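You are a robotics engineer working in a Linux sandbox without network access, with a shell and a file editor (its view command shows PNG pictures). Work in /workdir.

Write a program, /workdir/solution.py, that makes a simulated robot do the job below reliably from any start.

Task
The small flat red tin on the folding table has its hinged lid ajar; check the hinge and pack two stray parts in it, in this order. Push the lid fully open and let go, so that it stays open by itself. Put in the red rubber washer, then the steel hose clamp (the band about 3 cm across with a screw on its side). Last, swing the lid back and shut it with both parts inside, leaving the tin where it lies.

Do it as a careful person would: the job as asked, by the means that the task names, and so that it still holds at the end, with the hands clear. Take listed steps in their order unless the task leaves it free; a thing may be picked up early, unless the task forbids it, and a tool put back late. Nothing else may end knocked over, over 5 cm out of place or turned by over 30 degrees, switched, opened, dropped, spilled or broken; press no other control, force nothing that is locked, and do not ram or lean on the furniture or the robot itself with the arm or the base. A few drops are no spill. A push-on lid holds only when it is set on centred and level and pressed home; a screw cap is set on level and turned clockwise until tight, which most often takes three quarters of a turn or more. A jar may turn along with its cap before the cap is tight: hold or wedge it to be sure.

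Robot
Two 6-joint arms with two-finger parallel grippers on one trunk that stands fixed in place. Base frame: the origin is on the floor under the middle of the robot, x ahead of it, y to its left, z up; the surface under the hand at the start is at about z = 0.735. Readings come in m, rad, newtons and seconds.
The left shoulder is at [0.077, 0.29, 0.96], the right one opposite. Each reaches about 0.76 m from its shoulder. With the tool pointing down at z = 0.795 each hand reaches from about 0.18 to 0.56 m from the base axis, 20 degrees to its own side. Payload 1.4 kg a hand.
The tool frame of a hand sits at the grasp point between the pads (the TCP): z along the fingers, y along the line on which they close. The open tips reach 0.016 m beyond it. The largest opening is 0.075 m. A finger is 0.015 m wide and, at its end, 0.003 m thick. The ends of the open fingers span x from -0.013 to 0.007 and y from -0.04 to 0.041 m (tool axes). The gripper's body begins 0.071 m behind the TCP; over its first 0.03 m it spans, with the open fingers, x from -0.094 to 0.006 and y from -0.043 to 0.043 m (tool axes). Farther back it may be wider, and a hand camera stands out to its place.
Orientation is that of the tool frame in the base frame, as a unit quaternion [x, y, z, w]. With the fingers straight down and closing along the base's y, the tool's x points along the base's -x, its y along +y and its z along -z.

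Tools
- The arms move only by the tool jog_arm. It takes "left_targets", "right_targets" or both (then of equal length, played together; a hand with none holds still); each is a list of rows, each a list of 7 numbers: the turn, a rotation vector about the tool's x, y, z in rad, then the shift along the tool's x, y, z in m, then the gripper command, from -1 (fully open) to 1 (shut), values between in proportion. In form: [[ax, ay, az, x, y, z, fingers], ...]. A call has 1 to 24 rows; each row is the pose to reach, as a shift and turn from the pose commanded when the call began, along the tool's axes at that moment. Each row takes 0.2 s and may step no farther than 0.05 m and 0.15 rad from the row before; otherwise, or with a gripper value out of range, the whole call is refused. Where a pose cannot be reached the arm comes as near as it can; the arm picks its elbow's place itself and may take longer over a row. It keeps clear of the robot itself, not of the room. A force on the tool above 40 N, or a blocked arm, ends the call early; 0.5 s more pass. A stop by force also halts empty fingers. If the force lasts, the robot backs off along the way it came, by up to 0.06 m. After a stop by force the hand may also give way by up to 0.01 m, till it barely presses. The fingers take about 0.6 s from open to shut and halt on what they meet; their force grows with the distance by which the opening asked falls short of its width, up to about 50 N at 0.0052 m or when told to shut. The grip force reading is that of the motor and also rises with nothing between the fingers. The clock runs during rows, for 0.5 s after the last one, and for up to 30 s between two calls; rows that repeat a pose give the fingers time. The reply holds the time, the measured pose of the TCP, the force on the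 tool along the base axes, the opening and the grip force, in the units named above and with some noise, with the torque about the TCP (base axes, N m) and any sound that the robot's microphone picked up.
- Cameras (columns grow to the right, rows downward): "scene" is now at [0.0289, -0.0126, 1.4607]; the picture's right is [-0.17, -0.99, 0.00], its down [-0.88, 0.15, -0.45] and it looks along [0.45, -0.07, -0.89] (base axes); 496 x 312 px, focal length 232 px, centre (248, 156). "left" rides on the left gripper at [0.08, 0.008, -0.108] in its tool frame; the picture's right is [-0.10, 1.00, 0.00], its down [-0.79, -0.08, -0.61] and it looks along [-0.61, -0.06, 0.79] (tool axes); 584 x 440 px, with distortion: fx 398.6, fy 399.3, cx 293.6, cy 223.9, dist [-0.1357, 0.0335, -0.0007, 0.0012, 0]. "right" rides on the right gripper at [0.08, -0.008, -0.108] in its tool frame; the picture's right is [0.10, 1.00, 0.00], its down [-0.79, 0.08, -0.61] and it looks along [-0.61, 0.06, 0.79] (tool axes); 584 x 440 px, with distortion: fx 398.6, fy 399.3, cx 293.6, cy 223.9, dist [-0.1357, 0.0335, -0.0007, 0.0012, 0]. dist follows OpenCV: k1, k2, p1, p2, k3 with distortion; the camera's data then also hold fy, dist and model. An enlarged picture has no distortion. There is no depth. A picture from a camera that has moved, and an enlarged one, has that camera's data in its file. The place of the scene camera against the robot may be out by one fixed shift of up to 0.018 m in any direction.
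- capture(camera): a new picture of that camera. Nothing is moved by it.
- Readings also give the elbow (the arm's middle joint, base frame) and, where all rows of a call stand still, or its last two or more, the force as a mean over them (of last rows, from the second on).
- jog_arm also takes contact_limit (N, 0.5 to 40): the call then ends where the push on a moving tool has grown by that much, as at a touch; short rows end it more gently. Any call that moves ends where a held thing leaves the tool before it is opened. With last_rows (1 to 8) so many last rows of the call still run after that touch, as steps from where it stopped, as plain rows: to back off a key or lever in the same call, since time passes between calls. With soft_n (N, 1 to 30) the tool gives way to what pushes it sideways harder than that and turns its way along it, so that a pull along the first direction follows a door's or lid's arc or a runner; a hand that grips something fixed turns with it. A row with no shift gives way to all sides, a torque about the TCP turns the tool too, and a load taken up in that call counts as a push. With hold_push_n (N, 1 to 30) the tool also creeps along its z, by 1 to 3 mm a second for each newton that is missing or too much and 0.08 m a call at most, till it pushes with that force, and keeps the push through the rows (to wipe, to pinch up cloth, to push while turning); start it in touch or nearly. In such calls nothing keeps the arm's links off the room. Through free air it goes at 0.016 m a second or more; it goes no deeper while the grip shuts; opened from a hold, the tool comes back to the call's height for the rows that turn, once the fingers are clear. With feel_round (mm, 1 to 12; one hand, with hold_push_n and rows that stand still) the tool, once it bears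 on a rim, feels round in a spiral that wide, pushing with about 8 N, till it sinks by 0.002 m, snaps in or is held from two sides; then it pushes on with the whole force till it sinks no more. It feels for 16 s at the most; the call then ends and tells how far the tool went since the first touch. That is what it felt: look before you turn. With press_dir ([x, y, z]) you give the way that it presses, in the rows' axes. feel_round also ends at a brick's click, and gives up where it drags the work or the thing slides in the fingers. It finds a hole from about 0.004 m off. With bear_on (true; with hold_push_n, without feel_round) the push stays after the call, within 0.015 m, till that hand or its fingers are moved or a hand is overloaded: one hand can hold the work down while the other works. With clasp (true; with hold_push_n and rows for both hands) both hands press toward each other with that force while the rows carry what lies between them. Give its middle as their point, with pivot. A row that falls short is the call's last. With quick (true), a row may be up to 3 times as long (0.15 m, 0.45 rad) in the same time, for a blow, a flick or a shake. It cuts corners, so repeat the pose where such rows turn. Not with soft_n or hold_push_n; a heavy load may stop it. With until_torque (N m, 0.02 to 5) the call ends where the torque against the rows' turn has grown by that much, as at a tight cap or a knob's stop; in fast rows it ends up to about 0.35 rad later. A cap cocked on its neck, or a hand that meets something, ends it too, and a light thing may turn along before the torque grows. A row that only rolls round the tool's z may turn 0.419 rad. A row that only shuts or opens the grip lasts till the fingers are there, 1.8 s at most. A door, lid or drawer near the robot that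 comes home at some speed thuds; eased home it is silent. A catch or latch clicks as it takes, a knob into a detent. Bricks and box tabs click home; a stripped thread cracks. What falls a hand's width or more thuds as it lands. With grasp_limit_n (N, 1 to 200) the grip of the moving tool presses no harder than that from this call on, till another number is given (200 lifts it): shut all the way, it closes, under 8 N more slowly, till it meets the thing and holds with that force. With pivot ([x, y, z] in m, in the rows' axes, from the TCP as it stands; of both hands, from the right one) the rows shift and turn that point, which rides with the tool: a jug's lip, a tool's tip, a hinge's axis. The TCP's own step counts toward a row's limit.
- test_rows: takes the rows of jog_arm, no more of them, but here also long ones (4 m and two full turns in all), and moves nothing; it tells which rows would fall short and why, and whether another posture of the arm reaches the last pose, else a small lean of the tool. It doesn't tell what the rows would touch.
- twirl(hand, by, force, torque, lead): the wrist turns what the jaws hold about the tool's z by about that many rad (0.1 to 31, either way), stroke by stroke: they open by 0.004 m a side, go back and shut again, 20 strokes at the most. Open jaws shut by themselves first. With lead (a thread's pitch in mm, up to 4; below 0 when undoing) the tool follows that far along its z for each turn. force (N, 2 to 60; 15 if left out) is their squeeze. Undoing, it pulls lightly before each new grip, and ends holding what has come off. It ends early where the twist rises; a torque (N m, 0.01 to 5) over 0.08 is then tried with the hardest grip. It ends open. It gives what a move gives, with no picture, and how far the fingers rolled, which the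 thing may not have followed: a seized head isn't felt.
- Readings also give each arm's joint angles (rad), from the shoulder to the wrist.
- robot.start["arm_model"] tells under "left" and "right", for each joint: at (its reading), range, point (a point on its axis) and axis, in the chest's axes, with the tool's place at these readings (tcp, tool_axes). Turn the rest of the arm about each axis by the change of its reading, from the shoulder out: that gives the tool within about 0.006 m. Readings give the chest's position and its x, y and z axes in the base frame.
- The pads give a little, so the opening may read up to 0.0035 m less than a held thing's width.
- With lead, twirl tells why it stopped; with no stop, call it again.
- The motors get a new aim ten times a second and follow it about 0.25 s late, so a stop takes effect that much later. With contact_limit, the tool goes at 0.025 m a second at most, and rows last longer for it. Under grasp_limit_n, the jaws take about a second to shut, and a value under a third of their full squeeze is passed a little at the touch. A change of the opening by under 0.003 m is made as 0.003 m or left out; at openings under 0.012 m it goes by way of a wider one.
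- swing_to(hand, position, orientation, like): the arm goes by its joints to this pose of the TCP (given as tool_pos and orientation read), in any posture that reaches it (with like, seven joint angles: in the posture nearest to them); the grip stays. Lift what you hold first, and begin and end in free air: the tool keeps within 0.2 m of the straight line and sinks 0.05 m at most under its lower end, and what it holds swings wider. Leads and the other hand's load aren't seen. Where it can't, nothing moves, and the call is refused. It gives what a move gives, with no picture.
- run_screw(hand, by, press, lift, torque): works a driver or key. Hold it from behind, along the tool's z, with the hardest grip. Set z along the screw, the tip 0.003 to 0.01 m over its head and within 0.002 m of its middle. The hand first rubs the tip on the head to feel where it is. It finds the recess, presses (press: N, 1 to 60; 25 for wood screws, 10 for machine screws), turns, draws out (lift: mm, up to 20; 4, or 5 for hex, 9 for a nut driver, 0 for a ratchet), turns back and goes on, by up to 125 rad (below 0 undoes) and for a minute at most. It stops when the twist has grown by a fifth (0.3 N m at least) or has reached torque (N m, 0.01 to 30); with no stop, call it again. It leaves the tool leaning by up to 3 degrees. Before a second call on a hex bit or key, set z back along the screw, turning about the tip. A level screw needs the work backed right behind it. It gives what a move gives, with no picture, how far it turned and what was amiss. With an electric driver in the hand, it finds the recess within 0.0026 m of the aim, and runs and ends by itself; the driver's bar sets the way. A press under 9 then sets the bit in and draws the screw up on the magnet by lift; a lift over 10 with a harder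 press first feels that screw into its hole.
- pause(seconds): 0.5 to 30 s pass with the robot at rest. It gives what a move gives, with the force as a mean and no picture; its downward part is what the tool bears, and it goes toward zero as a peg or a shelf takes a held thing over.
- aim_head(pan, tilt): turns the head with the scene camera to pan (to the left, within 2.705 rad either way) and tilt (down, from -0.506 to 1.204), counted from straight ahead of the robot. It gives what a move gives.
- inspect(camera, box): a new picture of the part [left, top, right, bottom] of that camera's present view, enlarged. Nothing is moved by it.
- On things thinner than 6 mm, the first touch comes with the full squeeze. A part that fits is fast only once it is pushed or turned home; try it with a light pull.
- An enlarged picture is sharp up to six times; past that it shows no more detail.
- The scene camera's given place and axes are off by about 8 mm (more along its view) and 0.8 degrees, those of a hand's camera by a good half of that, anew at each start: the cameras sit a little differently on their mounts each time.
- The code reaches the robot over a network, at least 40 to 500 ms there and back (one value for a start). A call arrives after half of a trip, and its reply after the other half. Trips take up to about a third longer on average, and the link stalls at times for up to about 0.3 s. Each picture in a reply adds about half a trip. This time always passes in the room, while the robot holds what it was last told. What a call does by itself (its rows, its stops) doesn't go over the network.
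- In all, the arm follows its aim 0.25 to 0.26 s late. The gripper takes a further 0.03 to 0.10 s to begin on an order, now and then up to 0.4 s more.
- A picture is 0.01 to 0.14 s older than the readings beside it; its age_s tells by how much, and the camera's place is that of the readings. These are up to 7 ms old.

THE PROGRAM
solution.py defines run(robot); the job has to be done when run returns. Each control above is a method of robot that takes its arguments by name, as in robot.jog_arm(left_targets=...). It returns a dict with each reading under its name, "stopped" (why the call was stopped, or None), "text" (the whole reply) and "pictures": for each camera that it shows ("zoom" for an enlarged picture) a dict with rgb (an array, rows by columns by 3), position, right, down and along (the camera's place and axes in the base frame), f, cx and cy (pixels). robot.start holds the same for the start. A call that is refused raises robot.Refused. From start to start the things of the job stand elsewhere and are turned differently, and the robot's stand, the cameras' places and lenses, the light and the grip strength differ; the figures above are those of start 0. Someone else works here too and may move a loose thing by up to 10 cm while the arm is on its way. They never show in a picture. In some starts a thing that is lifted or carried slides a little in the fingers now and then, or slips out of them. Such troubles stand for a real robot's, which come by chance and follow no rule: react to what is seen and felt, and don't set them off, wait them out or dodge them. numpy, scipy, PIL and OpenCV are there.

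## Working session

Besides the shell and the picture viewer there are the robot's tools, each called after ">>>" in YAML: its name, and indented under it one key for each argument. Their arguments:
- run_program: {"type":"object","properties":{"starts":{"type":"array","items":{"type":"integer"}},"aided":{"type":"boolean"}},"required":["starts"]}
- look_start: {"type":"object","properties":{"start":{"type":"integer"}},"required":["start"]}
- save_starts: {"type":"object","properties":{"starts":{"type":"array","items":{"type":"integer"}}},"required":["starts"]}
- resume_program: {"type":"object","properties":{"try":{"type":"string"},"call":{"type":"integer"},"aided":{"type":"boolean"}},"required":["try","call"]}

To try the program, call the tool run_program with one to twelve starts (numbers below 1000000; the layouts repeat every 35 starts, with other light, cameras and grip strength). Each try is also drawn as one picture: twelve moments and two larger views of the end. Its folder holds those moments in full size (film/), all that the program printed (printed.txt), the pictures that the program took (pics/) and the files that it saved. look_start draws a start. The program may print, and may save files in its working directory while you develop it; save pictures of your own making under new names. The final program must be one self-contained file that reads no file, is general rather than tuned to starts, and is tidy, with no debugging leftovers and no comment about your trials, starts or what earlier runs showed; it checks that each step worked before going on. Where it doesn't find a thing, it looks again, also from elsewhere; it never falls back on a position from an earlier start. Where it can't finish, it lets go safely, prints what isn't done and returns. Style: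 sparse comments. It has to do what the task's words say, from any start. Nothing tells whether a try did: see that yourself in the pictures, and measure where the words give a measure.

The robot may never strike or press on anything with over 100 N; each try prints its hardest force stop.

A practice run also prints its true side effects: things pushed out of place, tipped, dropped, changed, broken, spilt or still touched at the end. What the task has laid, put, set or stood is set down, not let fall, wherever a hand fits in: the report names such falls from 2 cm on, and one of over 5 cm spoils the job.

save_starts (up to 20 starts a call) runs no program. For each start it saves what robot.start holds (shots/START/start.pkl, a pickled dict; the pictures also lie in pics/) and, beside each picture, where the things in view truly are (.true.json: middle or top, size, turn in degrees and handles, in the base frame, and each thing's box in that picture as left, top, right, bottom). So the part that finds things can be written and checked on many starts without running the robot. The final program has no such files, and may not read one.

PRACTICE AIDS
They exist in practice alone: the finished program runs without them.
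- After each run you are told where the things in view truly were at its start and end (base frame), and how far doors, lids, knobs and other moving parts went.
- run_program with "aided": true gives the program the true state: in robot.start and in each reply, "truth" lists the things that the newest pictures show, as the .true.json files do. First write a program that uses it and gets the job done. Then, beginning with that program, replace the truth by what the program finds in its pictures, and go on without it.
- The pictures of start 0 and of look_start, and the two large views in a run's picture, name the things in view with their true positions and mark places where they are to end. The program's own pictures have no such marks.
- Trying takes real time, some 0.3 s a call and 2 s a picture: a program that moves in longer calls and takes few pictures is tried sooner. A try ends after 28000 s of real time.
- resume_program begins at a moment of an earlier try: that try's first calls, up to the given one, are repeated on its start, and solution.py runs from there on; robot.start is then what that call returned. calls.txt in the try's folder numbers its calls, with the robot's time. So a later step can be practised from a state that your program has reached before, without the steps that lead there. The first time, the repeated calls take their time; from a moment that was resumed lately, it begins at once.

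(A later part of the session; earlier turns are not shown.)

```bash
cd /workdir/dev; ls; wc -l src/*; cat build.py; cat lg.sh
```

```text
a1.py
a10.py
a11.py
a12.py
a13.py
a14.py
a15.py
a2.py
a3.py
a4.py
a5.py
a6.py
a7.py
a8.py
a9.py
base.py
build.py
c1.py
c2.py
c3.py
coll.pkl
d1.pkl
d1.py
data.py
e1.py
ed.py
f1.py
f2.py
f3.py
force.py
g1.py
g2.py
grid.py
h1.py
h2.py
h3.py
h4.py
h5.py
h6.py
hook.py
j1.pkl
j1.py
j2.py
j3.py
j4.py
kin.py
last_dev_solution.py
lg.sh
lib0.py
m0.png
m1.png
m2.png
mkreal.py
mont.py
mont2.py
o1.txt
o2.txt
obs.pkl
off.py
real.pkl
real.py
sol.py
src
src_v1
src_v2
src_v3
src_v4
src_v5
src_v6
src_v7
t1.py
t10.py
t11.py
t12.py
t13.py
t14.py
t15.py
t16.py
t17.py
t18.py
t2.py
t20.py
t21.py
t22.py
t23.py
t24.py
t25.py
t26.py
t27.py
t3.py
t4.py
t5.py
t6.py
t7.py
t8.py
t9.py
tab.py
tinfit.py
v.png
v1.py
v2.py
v3.py
v4.py
x_aided.py
x_lid.py
x_mk33.py
x_q.py
x_shape.py
x_survey.py
x_thud.py
  255 src/01_geometry.py
  293 src/02_model.py
  126 src/03_parts.py
  154 src/04_arm.py
  233 src/05_plan.py
  379 src/06_job.py
 1440 total
import glob,sys
src='\n\n'.join(open(f).read() for f in sorted(glob.glob('/workdir/dev/src/*.py')))
open('/workdir/dev/sol.py','w').write(src)
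if len(sys.argv)>1:
    extra=''.join('\n\n'+open('/workdir/dev/'+a).read() for a in sys.argv[1:] if a!='final')
    open('/workdir/solution.py','w').write(src+extra)
#!/bin/bash
# brief log
for r in "$@"; do echo "== $r"; grep -v -e '^  grip' -e '^  found' -e '^   fit' /workdir/runs/$r/log.txt | sed -e "s/\[('step.*)\] (/(/" -e 's/np.float[0-9]*//g' | grep -e FAILED -e '>>' -e '!!' -e lidplan -e '^carry' ${EXTRA:+-e "$EXTRA"} | cut -c1-190; done
```

```bash
cd /workdir/dev; cat src/06_job.py
```

```text
# ---------------------------------------------------------------- the job

class Job:
    OPEN_ENOUGH, HALF_SHUT, SHUT_ENOUGH = 126 * DEG, 55 * DEG, 2.5 * DEG
    PLAIN = 0.555
    NEAR_TILES = list(product([0.33, 0.52], [-0.1, 0.17]))
    FAR_TILES = [(0.33, 0.4), (0.52, 0.4), (0.7, 0.25), (0.7, -0.05), (0.42, -0.35)]

    def __init__(self, robot):
        self.robot, self.model, self.ground = robot, Model(robot.start), Ground()
        self.arms = {name: Arm(robot, self.model, name) for name in SIDES}
        self.arms["left"].other, self.arms["right"].other = self.arms["right"], self.arms["left"]
        self.parts = [Part("washer", red=True, bore=0.0028, radius=0.0105, reach=0.0105, height=0.006, jaws=0.039),
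                      Part("hose clamp", red=False, bore=0.011, radius=0.012, reach=0.019, height=0.009, jaws=0.047)]
        self.head, self.random, self.failures = None, np.random.default_rng(0), 0
        self.calibrated = self.opened = self.shut = False

    # ------------------------------------------------------------ looking

    def picture(self, camera, box=None):
        """A picture, with the places marked that the arms hide in it."""
        if box is None:
            view = View.of(camera, self.robot.capture(camera=camera)["pictures"][camera])
        else:
            view = View.of(camera, self.robot.inspect(camera=camera, box=box)["pictures"]["zoom"])
        seen, hidden = self.model.corrected(view), np.zeros(view.rgb.shape[:2], np.uint8)
        for arm in self.arms.values():
            faces = np.vstack([finger_points(arm.opening), finger_points(arm.opening, outside=False)])
            fingers = seen.project(placed(faces, *arm.pose))
            for finger in (fingers[0::2], fingers[1::2]) if seen.depth(arm.pose[0]) > 0.05 else ():
                cv2.fillConvexPoly(hidden, cv2.convexHull(np.int32(finger)), 1)
            for ball, radius in zip(self.model.balls(arm.name, arm.q)[5:], BALL_RADII[5:]):
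                if arm.name != camera and seen.depth(ball) > radius:
                    size = seen.lens[0, 0] * radius / seen.depth(ball)
                    cv2.circle(hidden, tuple(map(int, seen.project(ball))), int(size), 1, -1)
        view.hidden = cv2.dilate(hidden, np.ones((15, 15), np.uint8)) > 0
        return view

    def close_up(self, view, spot, width):
        """A new, enlarged picture of the part of a view that is about that wide at a spot."""
        seen = self.model.corrected(view)
        size = np.array(seen.rgb.shape[1::-1])
        half = size * np.clip(seen.lens[0, 0] * width / seen.depth(spot) / size[0], 0.1, 1) / 2
        middle = np.clip(seen.project(spot), half, size - half)
        return self.picture(view.camera, [int(v) for v in np.r_[middle - half, middle + half]])

    def tin_close_up(self, width=0.3):
        return self.close_up(self.head, self.model.tin.origin + 0.02 * UP, width)

    def viewpoint(self, arm, spot, distance, roll, lean, sway=0.0):
        """The reachable posture nearest to these angles from which the hand camera sees the spot beyond the fingers."""
        out = (spot - shoulder(arm.side)) * [1, 1, 0]
        angles = np.array(list(product(np.arange(-100, 101, 10), np.arange(-20, 51, 10), [sway / 2, sway])))
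        leans = Rotation.from_euler("XYZ", angles[:, ::-1] * [1, -1, 1], True).as_matrix()
        R = turn(UP * np.arctan2(out[1], out[0])) @ leans @ DOWN
        q = arm.joints(spot - R @ (self.model.mounts[arm.name][0] + distance * np.array([-0.37, 0, 0.93])), R)
        lowest = (self.model.balls(arm.name, q)[..., 2] - BALL_RADII).min(-1) - TABLE
        lacking = np.maximum(0.05 - joint_room(q), 0) + np.maximum(0.115 - lowest, 0)
        return q[np.argmin(norm((angles - [roll, lean, sway]) * [1, 2, 1]) + 1e4 * lacking)]

    def park(self):
        for arm in sorted(self.arms.values(), key=lambda arm: -arm.pose[0][2]):
            arm.travel(PARKED)

    def measure_tin(self):
        self.model.doubt_tin(0.005, 3 * DEG, 60 * DEG)
        return self.model.track_tin(self.tin_close_up())

    def find_tin(self, matched=0.0):
        """Search the table for the tin; a fit that has matched so well already stands unless a better one is found."""
        lids, known = np.array([0, 25, 45, 65, 90, 110, 130]) * DEG, (self.model.state, self.model.spread.copy())
        for pan in (0.1, -0.35, 0.55):
            self.robot.aim_head(pan=pan, tilt=1.05)
            self.head = self.picture("scene")
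            spot = np.array([0.42 * np.cos(pan - 0.1), 0.42 * np.sin(pan - 0.1), TABLE])
            if self.model.search_tin(self.close_up(self.head, spot, 0.7), lids) and self.measure_tin() > matched:
                return
            self.model.state, self.model.spread = known[0], known[1].copy()
            if matched:
                return
        raise Failed("the tin was not found")

    def check_tin(self):
        """Measure the tin and its lid anew, with the arms out of the way."""
        self.park()
        matched = self.measure_tin()
        if matched < 0.8:
            self.find_tin(matched)

    def confirm_tin(self, arm):
        """Measure the tin from a hand that is about to touch it, and make sure that it still is where it was."""
        before, model = self.model.tin, self.model
        model.doubt_tin(0.003, 1 * DEG, 1 * DEG)
        if not model.track_tin(self.picture(arm.name)):
            view = self.tin_close_up(0.4)
            if not model.track_tin(view) and not arm.other.engaged:
                model = deepcopy(model)
                if model.search_tin(view, [before.lid]) < 0.75:
                    return
        if norm(model.tin.world(BODY_POINTS) - before.world(BODY_POINTS)).max() > 0.012:
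            raise Failed("the tin has moved")

    def calibrate(self):
        self.model.forget()
        self.park()
        self.find_tin()
        for arm in self.arms.values():
            views, fits = [], 0
            for distance, *angles in [(0.34, 0, 10, 0), (0.29, 60, 10, 0), (0.29, -60, 10, 0), (0.29, 0, 0, 25),
                                      (0.29, 0, 30, -25), (0.3, 30, 20, 15), (0.3, -30, 20, -15)]:
                arm.travel(self.viewpoint(arm, self.model.tin.origin + 0.02 * UP, distance, *angles), 0.115)
                views.append(self.picture(arm.name))
                fits += self.model.track_tin(views[-1]) > 0
                if fits == 5:
                    break
            self.model.learn_mount(views)
            before = self.model.tin
            self.check_tin()
            if fits < 3 or norm(self.model.tin.corners() - before.corners()).max() > 0.008:
                raise Failed(f"the {arm.name} hand's camera did not see the tin where the head sees it")
        self.calibrated = True

    def rounds_of_views(self):
        """Calibrated views of the table, each with its middle: first from the head, then from the hands, behind the tin."""
        for tiles in (self.NEAR_TILES + [self.model.tin.origin[:2]], self.FAR_TILES):
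            middles = [np.r_[tile, TABLE] for tile in tiles]
            views = [self.model.corrected(self.close_up(self.head, middle, 0.37)) for middle in middles]
            for view in views:
                self.ground.add(view, self.model.tin)
            yield zip(views, middles)
        origin = self.model.tin.origin
        for arm, (ahead, roll) in product(self.arms.values(), [(0.07, 70), (0.07, -70), (-0.04, 0)]):
            middle = origin + [ahead, -0.04 * arm.side, 0]
            arm.travel(self.viewpoint(arm, middle, 0.29, roll, 0), 0.115)
            view = self.model.corrected(self.picture(arm.name))
            arm.travel(PARKED)
            yield [(view, middle)]

    def behind_tin(self, place):
        """Whether the tin hides at least some of a part at this place from the head."""
        seen = self.model.corrected(self.head)
        hull = cv2.convexHull(np.float32(seen.project(self.model.tin.corners())))
        return cv2.pointPolygonTest(hull, tuple(seen.project(place)), True) > -0.018 * seen.lens[0, 0] / seen.depth(place)

    def merit(self, part, score, place):
        """A sighting's score, by its nearness to the part's last place and to the robot; 0 in clutter or under the lid."""
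        tin = self.model.tin
        inside = beyond_wall(tin.local(place)) < 0
        hidden = not tin.opened_wide if inside else self.ground.at(self.ground.clutter, place) < 0.002
        moved = 0.05 if part.place is None else norm((place - part.place)[:2])
        expected = np.interp(moved, [0.011, 0.013, 0.12, 0.15], [0.12, 0, 0, -0.08])
        remote = np.interp(norm(place[:2]), [0.58, 0.68, 0.72], [0, 0.1, 1])
        return 0.0 if hidden else score - 0.13 * part.red + expected - remote

    def find_parts(self):
        """Map the table and find both parts, looking from more places till they are plain to see."""
        tin, found = self.model.tin, [[(0.0, np.full(3, -1.0 - k), 0.0)] for k in range(len(self.parts))]
        for views in self.rounds_of_views():
            for (view, middle), (part, known) in product(views, zip(self.parts, found)):
                known += [(score, place, facing) for score, place, facing in sightings(view, part, middle, 0.19)
                          if view.camera == "scene" or self.behind_tin(place)]
            self.ground.classify()
            rated = [[(self.merit(part, score, place), place, facing) for score, place, facing in known]
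                     for part, known in zip(self.parts, found)]
            best = max((pair for pair in product(*rated) if norm(pair[0][1] - pair[1][1]) > 0.016),
                       key=lambda pair: pair[0][0] + pair[1][0])
            if all(merit > self.PLAIN or (part.packed and not tin.opened_wide)
                   for part, (merit, *_) in zip(self.parts, best)):
                break
        for part, (merit, place, facing) in zip(self.parts, best):
            if merit > (self.PLAIN if part.packed or tin.opened_wide else 0.42):
                part.packed = beyond_wall(tin.local(place)) < 0
                part.place, part.facing = place + TIN_FLOOR * UP * part.packed, facing
            elif tin.opened_wide and not part.packed:
                # The one place left to look is under the open lid.
                part.place = tin.world(np.array([0, TIN_HALF[1] + 0.025, 0]))
            elif not part.packed:
                raise Failed(f"the {part.name} was not found")
        self.ground.classify(self.parts)

    def look_closely(self, arm, part):
        """Find the part from a hand above it, and give the line of sight, scaled to a unit of height."""
        view = self.model.corrected(self.close_up(self.picture(arm.name), part.place, 0.11))
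        for score, place, _ in sightings(view, part, part.place, 0.02):
            if score > 0.35 and norm(place - part.place) < 0.014:
                part.place = place
                return (place - view.position) / (place - view.position)[2]
        raise Failed(f"the {part.name} is not where it was")

    # ------------------------------------------------------------ the lid

    def hold_tin(self, arm, plan, hold):
        p, R, _ = plan.resting(hold)
        arm.line_up(p + 0.01 * UP, R, 0)
        self.confirm_tin(arm)
        p, R, _ = plan.resting(hold)
        arm.go_in(p + 0.01 * UP, R)
        arm.glide(p + 0.005 * UP, R, 0.003)
        arm.press(p, R, 4.5)
        if norm(arm.pose[0] - p) > 0.007:
            raise Failed("the hand did not come to rest on the tin")

    def push_lid(self, arm, plan, push):
        arm.line_up(*plan.touching(push, plan.first, LEAD_IN)[:2], 0)
        self.confirm_tin(arm)
        arm.go_in(*plan.touching(push, plan.first, LEAD_IN)[:2])
        end = plan.last + 3 * DEG * plan.opening
        easing = np.linspace(1, 0, int(abs(end - plan.first) / (2.3 * DEG)) + 4) ** 1.6
        steps = [(plan.first, 0.008), (plan.first, 0.004), *((end + (plan.first - end) * share, 0) for share in easing)]
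        p, R, _ = map(np.array, zip(*[plan.touching(push, *step) for step in steps]))
        held = arm.other.pose[0]
        for rows in np.split(arm.joints(p, R), [8, 14] if arm.other.engaged else []):
            arm.follow(rows, pressing=True)
            if norm(arm.other.pose[0] - held) > 0.006:
                raise Failed("the other hand lost its hold on the tin")
        if plan.last == 0:
            arm.press(p[-1], R[-1], 4.0)
        arm.glide(*plan.touching(push, end, 0.016)[:2], 0.006)
        arm.back_off()
        arm.travel(PARKED)

    def swing_lid(self, last):
        plan = LidPlan(self.model, self.ground, [part for part in self.parts if part.packed], last, self.random)
        cost, pusher, push, holder, hold = plan.best()
        if cost > 13:
            raise Failed("there is no room for the hands at the lid")
        if holder:
            self.hold_tin(self.arms[holder], plan, hold)
        self.push_lid(self.arms[pusher], plan, push)
        if holder:
            self.arms[holder].back_off(lift=0.01)
        self.check_tin()
        if abs(self.model.tin.lid - plan.first) < 2 * DEG:
            raise Failed("the lid did not move")

    # ------------------------------------------------------------ the parts

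    def check_grip(self, arm, part):
        if not 2 * part.radius - 0.006 < arm.opening < 2 * part.reach + 0.003:
            raise Failed(f"the {part.name} is not in the fingers")

    def straddle(self, arm, p, R, sight):
        """Set the open fingers down round a part. Their landing height corrects its place along the line of sight."""
        arm.go_in(p - 0.014 * R[:, 2], R)
        aim = p
        for tries_left in (2, 1, 0):
            arm.press(aim, R, 1.6)
            aim = p + sight * np.clip(arm.pose[0][2] - p[2], -0.005, 0.007)
            if not tries_left or abs(dot(arm.pose[0] - aim, np.cross(R[:, 1], UP))) < 0.0025:
                return aim
            arm.glide(arm.pose[0] + 0.005 * UP, R, 0.003)
            arm.settle(aim + 0.005 * UP, R)

    def carry(self, part, spots):
        """Take a part to the best of these (spot, cost) pairs and set it down there."""
        plan = CarryPlan(self.model, self.ground, part, [other for other in self.parts if other is not part])
        jitter = min(self.failures, 3) * self.random.uniform(size=plan.YAWS.shape)
        cost, name, R, (last, last_R), spot = plan.best(spots, jitter)
        if cost > 20:
            raise Failed(f"no hand can reach the {part.name}")
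        arm, tin = self.arms[name], self.model.tin
        p = plan.grasping(part.place, R)
        arm.line_up(p, R, part.jaws)
        arm.glide(p - LOOK_FROM * R[:, 2], R)
        sight = self.look_closely(arm, part)
        self.confirm_tin(arm)
        seen = plan.grasping(part.place, R)
        p = self.straddle(arm, seen, R, sight)
        last = last + max(p[2] - seen[2], 0) * UP
        way = plan.way(name, (p, R), (last, last_R))[1]
        try:
            arm.set_opening(0, grasp_limit_n=18)
            self.check_grip(arm, part)
            part.packed = False
            arm.follow(way)
            self.check_grip(arm, part)
            self.confirm_tin(arm)
            shift = self.model.tin.world(tin.local(spot)) - spot
            arm.go_in(last + shift + 0.012 * UP, last_R)
            arm.settle(last + shift + 0.005 * UP, last_R, within=0.003)
            self.check_grip(arm, part)
        except (Failed, self.robot.Refused):
            self.put_back(arm, part, way, p, R)
            raise
        arm.set_opening(arm.opening + 0.012)
        part.place, part.packed = spot + shift, beyond_wall(tin.local(spot)) < 0
        arm.back_off()

    def put_back(self, arm, part, way, p, R):
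        with suppress(Failed, self.robot.Refused):
            if arm.opening > 0.006 and norm(arm.pose[0] - p) > 0.008:
                arm.follow(arm.route(arm.q, way[norm(way - arm.q).argmin()::-1]))
                arm.glide(p + 0.002 * UP, R, 0.004)
        if arm.opening > 0.006:
            arm.set_opening(max(part.jaws, arm.opening + 0.008))

    def pack(self, part):
        self.carry(part, [(self.model.tin.world(np.array([x, y, TIN_FLOOR])), 10 * abs(abs(x) - 0.024))
                          for x, y in product([-0.034, -0.024, -0.01, 0.01, 0.024, 0.034], [-0.008, 0.002])])

    def beside_lid(self, place):
        """How far a place lies outside the patch where the open lid would keep a hand from it."""
        x, y, _ = np.moveaxis(self.model.tin.local(place), -1, 0)
        return np.maximum(np.abs(x) - TIN_HALF[0] - 0.03, np.abs(y - TIN_HALF[1] - 0.036) - 0.036)

    def covered(self, part):
        """Whether the lid keeps the hands from a part, or may do so once it is open."""
        if self.beside_lid(part.place) > 0:
            return False
        plan = CarryPlan(self.model, self.ground, part, [])
        cost = min(plan.rate_pick(name)[0].min() for name in SIDES)
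        return not self.model.tin.opened_wide or cost > 4 - self.failures / 2

    def move_aside(self, part):
        """Take a part to a bare spot nearby that the open lid does not hang over."""
        tin = self.model.tin
        spots = tin.world(np.array(list(product(np.arange(-0.15, 0.16, 0.015), np.arange(-0.12, 0.19, 0.015), [0]))))
        free = np.min([self.ground.at(self.ground.bare, spots) + 0.005, self.ground.clearance(spots),
                       beyond_wall(tin.local(spots)) - 0.015,
                       *(other.distance(spots) for other in self.parts if other is not part)], 0)
        cost = shortfall(free, 0.02, 0.045) + shortfall(self.beside_lid(spots), 0.01, 0.04) + 10 * norm(spots - part.place)
        self.carry(part, [(spots[i], cost[i]) for i in cost.argsort()[:8]])

    # ------------------------------------------------------------ the order of work

    def step(self):
        """See how things stand, and do what is due next."""
        if not self.calibrated:
            self.calibrate()
        self.check_tin()
        tin = self.model.tin
        self.opened |= tin.lid > self.OPEN_ENOUGH
        if tin.opened_wide or not all(part.packed for part in self.parts):
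            self.find_parts()
        clamp = self.parts[1]
        loose = [part for part in self.parts if not part.packed]
        covered = [part for part in loose if self.covered(part)]
        if not loose and tin.lid < self.SHUT_ENOUGH:
            self.shut = True
        elif not loose:
            self.swing_lid(self.HALF_SHUT if tin.lid > 70 * DEG else 0)
        elif covered and tin.opened_wide:
            self.swing_lid(self.HALF_SHUT)
        elif covered:
            self.move_aside(covered[0])
        elif tin.lid < self.OPEN_ENOUGH:
            self.swing_lid(FULLY_OPEN)
        elif clamp.packed:
            self.move_aside(clamp)
        else:
            self.pack(loose[0])

    def retreat(self):
        for arm in sorted(self.arms.values(), key=lambda arm: -arm.pose[0][2]):
            with suppress(Failed, self.robot.Refused):
                if arm.engaged:
                    arm.back_off(lift=0.003)
                arm.travel(PARKED)

    def undone(self):
        steps = [("open the lid", self.opened), *((f"put in the {part.name}", part.packed) for part in self.parts),
                 ("shut the lid", self.shut)]
        return [step for step, done in steps if not done]


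def run(robot):
    job = Job(robot)
    for _ in range(24):
        try:
            job.step()
        except (Failed, robot.Refused, ValueError, cv2.error) as reason:
            print(f"Backing off: {reason}")
            job.failures += 1
            job.retreat()
        if job.shut or job.failures == 10:
            break
    job.retreat()
    undone = job.undone()
    print("Not done: " + ", ".join(undone) if undone else "Done: both parts are in the tin and its lid is shut.")
```

```bash
cd /workdir/dev; python build.py hook.py; cat hook.py | head -80; cat src/05_plan.py
```

```text
import pickle, time, traceback
class Rec:
    def __init__(s, robot):
        s._r=robot; s.start=robot.start; s.Refused=robot.Refused; s.log=[('start',{},dict(robot.start))]; s.T={}; s.last=robot.start; s._t(robot.start)
    def _t(s,o):
        for t in o.get('truth') or []: s.T[t['name']]=t
    def __getattr__(s,n):
        def f(**k):
            o=getattr(s._r,n)(**k); s.log.append((n,k,{a:b for a,b in o.items() if a!='pictures'})); s._t(o)
            for line in (o.get('text') or '').split('\n'):
                if 'short by' in line or 'sound' in line or 'heard' in line: LOG('  !! call',len(s.log)-1,line[:200])
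            if o.get('stopped'): LOG('  !! stopped',len(s.log)-1,o['stopped'])
            if 'red tin lid' in s.T and 'hose clamp tin' in s.T:
                c=s.tin(); c0=s.__dict__.get('c0',c); d=np.array([(c.x-c0.x)*1e3,(c.y-c0.y)*1e3,(np.degrees(c.yaw-c0.yaw)+180)%360-180])
                if np.abs(d).max()>1.6: LOG('  >> tin moved',np.round(d,1),'call',len(s.log)-1,[f.name for f in traceback.extract_stack()[-6:-1]])
                s.c0=c
            if 'time_s' in o and 'left_tool_pos' in o: s.last=o
            return o
        return f
    def note(s,n,**k): s.log.append((n,k,{}))
    def tin(s):
        l=s.T['red tin lid']; t=s.T['hose clamp tin']
        return Tin(t['centre'][0],t['centre'][1],np.arctan2(-l['axis'][1],-l['axis'][0]),np.radians(l['now']))
    def save(s): pickle.dump(s.log,open('rec.pkl','wb'))
def ts(t): return '(%.4f %.4f yaw %.1f lid %.1f)'%(t.x,t.y,(np.degrees(t.yaw)+180)%360-180,np.degrees(t.lid))
def vd(v): return dict(v.__dict__)
_acc=Model.accept
def _accept(self,view,red,guesses):
    ms=[]; f=self.fit
    def g(*a):
        r=f(*a); ms.append(round(float(r[0]),2)); return r
    self.fit=g; ok=_acc(self,view,red,guesses); del self.fit
    LOG('   fit',view.camera,ms,ts(self.tin)); return ok
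Model.accept=_accept
def LOG(*a):
    with open('log.txt','a') as f: print(*a,file=f)
class Prior:
    def __init__(s,tin): s.tin=tin; s.edge=tin.corners()[:60,1].min()-0.006
    def clearance(s,P):
        d=P[...,1]-s.edge; z=P[...,2]-TABLE-0.046
        return np.hypot(np.maximum(d,0),np.maximum(z,0))+np.minimum(np.maximum(d,z),0)
def desc(tin,name,row):
    if row is None: return '-'
    R=tin.axes.T@leaning(row); b=-R[:,2]
    return '%s %s lean%2.0f@%4.0f x@%4.0f'%(name[0],np.round(row[3:]*1e3).astype(int),np.degrees(np.arccos(b[2])),np.degrees(np.arctan2(b[1],b[0])),np.degrees(np.arctan2(R[1,0],R[0,0])))
TN={'washer':'new washer','hose clamp':'hose clamp'}
def wrap(cls,name,after):
    f=getattr(cls,name)
    def g(self,*a,**k):
        o=f(self,*a,**k); after(self,o,*a,**k); return o
    setattr(cls,name,g)
wrap(LidPlan,'best',lambda s,o: LOG('lidplan %.0f->%.0f c%.1f P %s H %s'%(s.first/DEG,s.last/DEG,o[0],desc(s.model.tin,o[1],o[2]),desc(s.model.tin,o[3],o[4]))))
wrap(CarryPlan,'best',lambda s,o,*a: LOG('carry',s.part.name,'c%.1f'%o[0],o[1],'z',np.round(o[2][:,2],2),'y',np.round(o[2][:,1],2),np.round(o[3][1][:,1],2),'to',np.round(s.model.tin.local(o[4])*1e3)))
def state(r):
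    if 'red tin lid' not in r.T: return ''
    t=r.tin(); o=ts(t)
    for n in TN.values():
        if n in r.T: o+=' %s %s t%d'%(n[0],np.round(t.local(np.array(r.T[n]['centre']))*1e3).astype(int),r.T[n]['tilt'])
    return o
wrap(Arm,'press',lambda s,o,p,R,f: LOG('  press',s.name,f,np.round((s.pose[0]-p)*1e3,1),state(s.robot)))
wrap(Arm,'set_opening',lambda s,o,*a,**k: LOG('  grip',s.name,a,o[s.name+'_grip_width'],o[s.name+'_gripper_force']))

OUT=[]
def keep(J,kind,v): OUT.append((kind,vd(v),dict(J.robot.T),J.model.state.copy()))
_sight=sightings; LAST=[]
def sightings(view,part,middle,half):
    o=_sight(view,part,middle,half)
    if half<0.1: LOG('  close look',part.name,[(round(a,2),np.round((b-middle)[:2]*1e3,1).tolist()) for a,b,c in o[:2]])
    return o
_merit=Job.merit
def merit(s,part,score,place):
    m=_merit(s,part,score,place); LAST.append((part.name,round(float(m),2),round(float(score),2),tuple(np.round(s.model.tin.local(place)[:2]*1e3).astype(int).tolist()))); return m
Job.merit=merit
def _found(s,o):
    for p in s.parts:
        L=sorted({l for l in LAST if l[0]==p.name},key=lambda l:-l[1]); me=s.model.tin.local(p.place)[:2]*1e3
        LOG('  found',p.name,'packed' if p.packed else '',[l[1:] for l in L if norm(np.array(l[3])-me)<12][:1],'rival',[l[1:] for l in L if norm(np.array(l[3])-me)>=12][:2])
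    LAST.clear()
wrap(Job,'find_parts',_found)
wrap(Job,'check_tin',lambda s,o: LOG('check t=%.0f call %d'%(s.robot.last['time_s'],len(s.robot.log)-1),ts(s.model.tin),'TRUE',state(s.robot)))
# ---------------------------------------------------------------- planning

def shortfall(value, least, wanted):
    """A cost that is 0 from the wanted value up, 1 at the least, and steep under it."""
    lack = np.maximum(wanted - value, 0) / (wanted - least)
    return lack**2 + 30 * np.maximum(lack - 1, 0)


def awkwardness(name, q):
    """The cost of a run of postures for nearing a joint's end or the robot's deck, for stretching and for leaning."""
    p, R, chain = links(SIDES[name], q)
    deck = norm(np.maximum(arm_balls(p, R, chain)[..., ::2] - DECK_EDGE, 0)) - BALL_RADII
    return (shortfall(joint_room(q).min(0), 0.03, 0.2) + shortfall(deck.min((0, -1)), 0.035, 0.05)
            + shortfall(q[..., 2].min(0), 0.5, 1.0) + shortfall(-R[..., 2, 2].max(0), 0.53, 0.77))


def lid_contact(shape, angle, opening, radius, x):
    """Where (in the tin's frame) a hand of this turned shape touches the lid, and how slanted that contact is."""
    axes, sign = lid_axes(angle), 1 if opening else -1
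    along, out, up = np.moveaxis(shape @ axes.T, -1, 0)

    def offset(radius, x):
        over = (out + radius < LID_LENGTH) & (out + radius > 0) & (np.abs(along + x) < TIN_HALF[0])
        face = np.where(out + radius > LID_LENGTH - 0.004, LID_INSIDE, 0.002) if opening else LID_OUTSIDE
        return sign * np.where(over, sign * (face - up), 0.1).min(-1, keepdims=True)

    slant = np.hypot((offset(radius - 0.002, x) - offset(radius + 0.008, x)) / 0.01,
                     (offset(radius, x - 0.005) - offset(radius, x + 0.005)) / 0.01)
    return HINGE + x * axes[0] + radius * axes[1] + offset(radius, x) * axes[2], slant[..., 0]


class LidPlan:
    """Searches for a way to push the lid to an angle with one hand while, if need be, the other holds the tin down.

    A push is a row of lean, turn, place along the hinge, and the share of the lid's turn that the hand follows.
    A hold is a row of lean, turn, and the fingertips' place on the tin.
    """
    POINTS, RADII = hand_shape(0.0)
    PUSHING = np.vstack([POINTS[RADII == 0] - TIP * UP, finger_edges(0.07, 0.0015)])
    RESTING = np.vstack([finger_edges(0.03, 0.001),
                         list(product(np.linspace(-0.0042, 0.0065, 11), [-0.0028, 0, 0.0028], [0]))])
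    PUSHES = np.array([[-0.9, -0.9, -7, -0.045, 0.0], [0.9, 0.9, 7, 0.045, 0.6]])
    HOLDS = np.array([[-0.9, -0.9, -7, -0.062, -0.038], [0.9, 0.9, 7, 0.062, 0.0]])

    def __init__(self, model, ground, contents, last, random):
        self.model, self.ground, self.contents, self.random = model, ground, contents, random
        self.first, self.last, self.opening = model.tin.lid, last, last > model.tin.lid

    def headroom(self, points):
        """How far a hand stays from the table and from what stands round the tin."""
        free = np.minimum(self.ground.clearance(self.model.tin.world(points)), points[..., 2] - 0.015) - self.RADII
        return np.where(beyond_wall(points) + self.RADII > 0.008, free, 1.0).min(-1)

    def touching(self, push, angle, gap=0.0):
        """The tool's pose when the fingers touch the lid at this angle, or are a gap short of it; and the slant."""
        tin = self.model.tin
        R = turn(tin.axes[:, 0] * push[..., 4:] * ((self.first + self.last) / 2 - angle)) @ leaning(push)
        radii = ([45, 72, 105], [0.057, 0.062, 0.059]) if self.opening else ([40, 100], [0.052, 0.059])
        shape = placed(self.PUSHING, np.zeros(3), tin.axes.T @ R)
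        tip, slant = lid_contact(shape, angle, self.opening, np.interp(angle / DEG, *radii), push[..., 3:4])
        return tin.world(tip + lid_axes(angle)[2] * (-gap if self.opening else gap)) - TIP * R[..., 2], R, slant

    def resting(self, hold):
        """The tool's pose with the fingers lowered onto the tin, and how slanted that contact is if they miss a little."""
        tin, R, spot = self.model.tin, leaning(hold), hold[..., [3, 4, 4]] * [1, 1, 0]
        edges = placed(self.RESTING, spot, tin.axes.T @ R)

        def height(x, y):
            on_rim = np.abs(beyond_wall(edges + [x, y, 0]) + 0.0006) < 0.0008
            return (np.where(on_rim, TIN_HEIGHT, TIN_FLOOR) - edges[..., 2]).max(-1)

        z = height(0, 0)
        slips = np.tile([0.002, 0.0042], 6) * np.exp(1j * np.arange(12) * np.pi / 6)
        slant = np.mean([np.minimum(np.abs(height(slip.real, slip.imag) - z) / abs(slip), 1.5) for slip in slips], 0)
        return tin.world(spot + z[..., None] * UP) - TIP * R[..., 2], R, slant

    def rate_holds(self, name, holds):
        tin = self.model.tin
        p, R, slant = self.resting(holds)
        p = np.array([p, p + 0.01 * UP - 0.035 * R[..., 2], p + 0.01 * UP - BACK_OFF * R[..., 2]])
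        points, q = tin.local(placed(self.POINTS, p[:2], R)), self.model.joints(name, p, R)
        last = self.last if self.opening else self.last - 6 * DEG
        lid = (lid_distance(points, self.first, last) - self.RADII).min((0, 2))
        cost = (12 * slant + (points[0, :, 0, 2] > 0.011) + shortfall(lid, 0.004, 0.012)
                + shortfall(self.headroom(points[0]), 0.0, 0.012) + awkwardness(name, q))
        for part in self.contents:
            cost += shortfall(norm(points[0] - tin.local(part.place)).min(-1) - part.reach, 0.003, 0.01)
        return cost, q[0]

    def rate_pushes(self, name, pushes):
        angles = np.r_[self.first, np.linspace(self.first, self.last, 4)]
        poses = [self.touching(pushes, angle, gap) for angle, gap in zip(angles, [LEAD_IN, 0, 0, 0, 0])]
        p, R, slants = map(np.array, zip(*poses))
        points, bulky = self.model.tin.local(placed(self.POINTS, p, R)), self.RADII > 0
        backed = self.model.joints(name, p[[0, -1]] - BACK_OFF * R[[0, -1], ..., 2], R[[0, -1]])
        q = np.vstack([self.model.joints(name, p, R), backed])
        bulk = np.min([(lid_distance(at[:, bulky], angle, angle) - self.RADII[bulky]).min(-1)
                       for at, angle in zip(points, angles)], 0)
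        cost = (slants.max(0) ** 2 + 0.3 * (pushes[:, 3] / 0.044) ** 2 + pushes[:, 4] ** 2 + awkwardness(name, q)
                + shortfall(bulk, 0.005, 0.015) + shortfall(self.headroom(points).min(0), 0.0, 0.015)
                + 3 * shortfall((wall_distance(points) - self.RADII).min((0, 2)), 0.002, 0.014))
        lifted = [backed + lift * np.array([0, -1, 0, 1, 0, 0]) for lift in (0.12, 0.28)]
        return cost, np.swapaxes(np.vstack([q[[0, 2, 3, 4]], *lifted]), 0, 1)

    def some(self, name, bounds, rate):
        """The better ones of many random rows that the arm can take up."""
        rows = self.random.uniform(*bounds, (12000, 5))
        rows = rows[joint_room(self.model.joints(name, self.model.tin.origin + 0.04 * UP, leaning(rows))) > -0.15][:2500]
        return rows[np.argsort(rate(name, rows)[0])[:250]] if len(rows) else bounds

    def varied(self, rows, bounds, scale):
        steps = self.random.normal(0, scale, (12, *rows.shape)) * np.minimum(bounds[1] - bounds[0], 3)
        return np.clip(np.vstack([rows, *(rows + steps * self.random.uniform(0, 1, steps.shape))]), *bounds)

    def polished(self, name, rows, bounds, rate):
        """Each row improved by itself, so that they stay unlike each other."""
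        for scale in (0.12, 0.08, 0.05, 0.03):
            options = self.varied(rows, bounds, scale)
            rows = options[rate(name, options)[0].reshape(-1, len(rows)).argmin(0) * len(rows) + np.arange(len(rows))]
        return rows

    def alone(self, name):
        pushes = self.some(name, self.PUSHES, self.rate_pushes)
        for scale in (0.1, 0.05, 0.02):
            pushes = self.varied(pushes[:12], self.PUSHES, scale)
            cost = self.rate_pushes(name, pushes)[0]
            pushes = pushes[cost.argsort()]
        return cost.min(), name, pushes[0], None, None

    def together(self, pusher, holder):
        pushes, holds = self.some(pusher, self.PUSHES, self.rate_pushes), self.some(holder, self.HOLDS, self.rate_holds)
        holds = self.polished(holder, holds, self.HOLDS, self.rate_holds)
        for scale in (0.15, 0.12, 0.1, 0.08, 0.06, 0.04, 0.03, 0.02):
            push_cost, moving = self.rate_pushes(pusher, pushes)
            hold_cost, still = self.rate_holds(holder, holds)
            gaps = self.model.arm_gaps(holder, still, pusher, moving)
            cost = (hold_cost[:, None] + push_cost + 2 * shortfall(gaps, 0.014, 0.042)
                    + ((holds[:, 3:4] - pushes[:, 3]) / 0.06) ** 2)
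            best = cost.min(1).argsort()[:10]
            holds = self.varied(holds[best], self.HOLDS, scale)
            pushes = self.varied(pushes[cost.argmin(1)[best]], self.PUSHES, scale)
        return cost.min(), pusher, pushes[0], holder, holds[0]

    def best(self):
        """The cost, the pushing hand and its push, the holding hand and its hold. Shutting from half way needs no hold."""
        plans = []
        for _ in range(3):
            plans += [self.together(*hands) if self.last else self.alone(hands[0]) for hands in permutations(SIDES)]
            plans.sort(key=lambda plan: plan[0])
            if plans[0][0] < 4:
                break
        return plans[0]


class CarryPlan:
    """Chooses a hand, its axes and a low way to take a part to one of some spots. The jaws close level."""
    LEANS, YAWS = np.meshgrid(np.arange(-40, 41, 10) * DEG, np.arange(0, 360, 10) * DEG, indexing="ij")
    AXES = turn(YAWS[..., None] * UP) @ turn(LEANS[..., None] * [0, 1, 0]) @ DOWN
    PAD = np.array([[x, 0, TIP - depth] for depth in np.arange(0, 0.016, 0.001)
                    for x in np.arange(0.0065, -0.0047 - 0.88 * depth, -0.001)])

    def __init__(self, model, ground, part, others):
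        self.model, self.ground, self.part, self.others = model, ground, part, others
        self.points, self.radii = hand_shape(part.jaws)

    def grasping(self, spot, R):
        """The tool's place with the fingertips down on the surface and the pads' middles on a part at this spot."""
        pad = placed(self.PAD, np.zeros(3), R)
        lowest = pad[..., 2].min(-1, keepdims=True)
        touching = pad[..., 2:] < lowest[..., None] + self.part.height
        return spot - np.concatenate([(pad[..., :2] * touching).sum(-2) / touching.sum(-2), lowest], -1)

    def clearance(self, points, radii):
        tin = self.model.tin
        local = tin.local(points)
        free = [self.ground.clearance(points), wall_distance(local), lid_distance(local, tin.lid, tin.lid),
                np.where(radii > 0, local[..., 2] - 0.02, 1), *(other.distance(points) for other in self.others)]
        return (np.min(free, 0) - radii).min(-1)

    def rate(self, name, spot):
        R = self.AXES
        p = self.grasping(spot, R)
        p = np.array([p, p - 0.025 * R[..., 2], p - BACK_OFF * R[..., 2], p + 0.03 * UP])
        q = self.model.joints(name, p, R)
        cost = awkwardness(name, q) + np.abs(self.LEANS / 0.7) ** 3
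        near = cost < 10
        cost[near] += shortfall(self.clearance(placed(self.points, p[:, near], R[near]), self.radii).min(0), 0.002, 0.012)
        return cost, q[0, ..., 5]

    def rate_pick(self, name):
        tin, part = self.model.tin, self.part
        cost, roll = self.rate(name, part.place)
        eye = self.grasping(part.place, self.AXES) + self.AXES @ (self.model.mounts[name][0] - LOOK_FROM * UP)
        sight = lid_distance(tin.local(np.linspace(part.place, eye, 20)), tin.lid, tin.lid).min(0)
        askew = np.sin(self.YAWS - part.facing) ** 2 * (part.reach > part.radius)
        return cost + 8 * np.clip(1 - sight / 0.015, 0, 1) ** 2 + 2 * askew, roll

    def best(self, spots, jitter):
        """The cost, the hand, its axes at the part, and its pose at the chosen one of these (spot, cost) pairs."""
        options = []
        for name in SIDES:
            pick, roll = self.rate_pick(name)
            for spot, extra in spots:
                put, last_roll = self.rate(name, spot)
                put += sum(shortfall(other.distance(spot) - self.part.reach, 0.002, 0.012) for other in self.others)
                rolled = roll[:, :, None] - last_roll[:, None]
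                cost = extra + (pick + jitter)[:, :, None] + put[:, None] + 0.3 * rolled**2
                lean, first, last = np.unravel_index(cost.argmin(), cost.shape)
                R, last_R = self.AXES[lean, [first, last]]
                options.append((cost.min(), name, R, (self.grasping(spot, last_R), last_R), spot))
        options = [(cost + self.way(name, (self.grasping(self.part.place, R), R), end)[0], name, R, end, spot)
                   for cost, name, R, end, spot in sorted(options, key=lambda option: option[0])[:5]]
        return min(options, key=lambda option: option[0])

    def way(self, name, start, end):
        """Postures from one pose to above the other: straight, or round an end of the tin, and as low as is safe."""
        tin, (first, R), (last, last_R) = self.model.tin, start, end
        a, b = tin.local(first), tin.local(last)
        options = []
        for x, lift in product([None, -0.115, 0.115, -0.14, 0.14], [0.03, 0.045, 0.065, 0.1]):
            detour = [] if x is None else [[x, a[1], a[2]], [x, b[1], b[2]]]
            corners = np.vstack([first, tin.world(np.array([a, *detour, b])) + lift * UP])
            legs = [np.linspace(p, q, int(norm(q - p) / 0.012) + 2)[1:] for p, q in zip(corners, corners[1:])]
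            angle = turn_of(last_R @ R.T)
            level = np.vstack(legs[1:])
            count = max(len(level), int(norm(angle) / 0.08))
            level = level[np.linspace(0, len(level) - 1, count).round().astype(int)]
            share = np.r_[np.zeros(len(legs[0])), np.linspace(0, 1, count)]
            p, axes = np.vstack([legs[0], level]), turn(share[:, None] * angle) @ R
            q = self.model.joints(name, p, axes)
            free = self.clearance(placed(self.points, p, axes), self.radii)[len(legs[0]):]
            options.append((shortfall(free.min(), 0.004, 0.011) + 0.5 * awkwardness(name, q) + 15 * lift + 0.01 * count, q))
        return min(options, key=lambda option: option[0])
```

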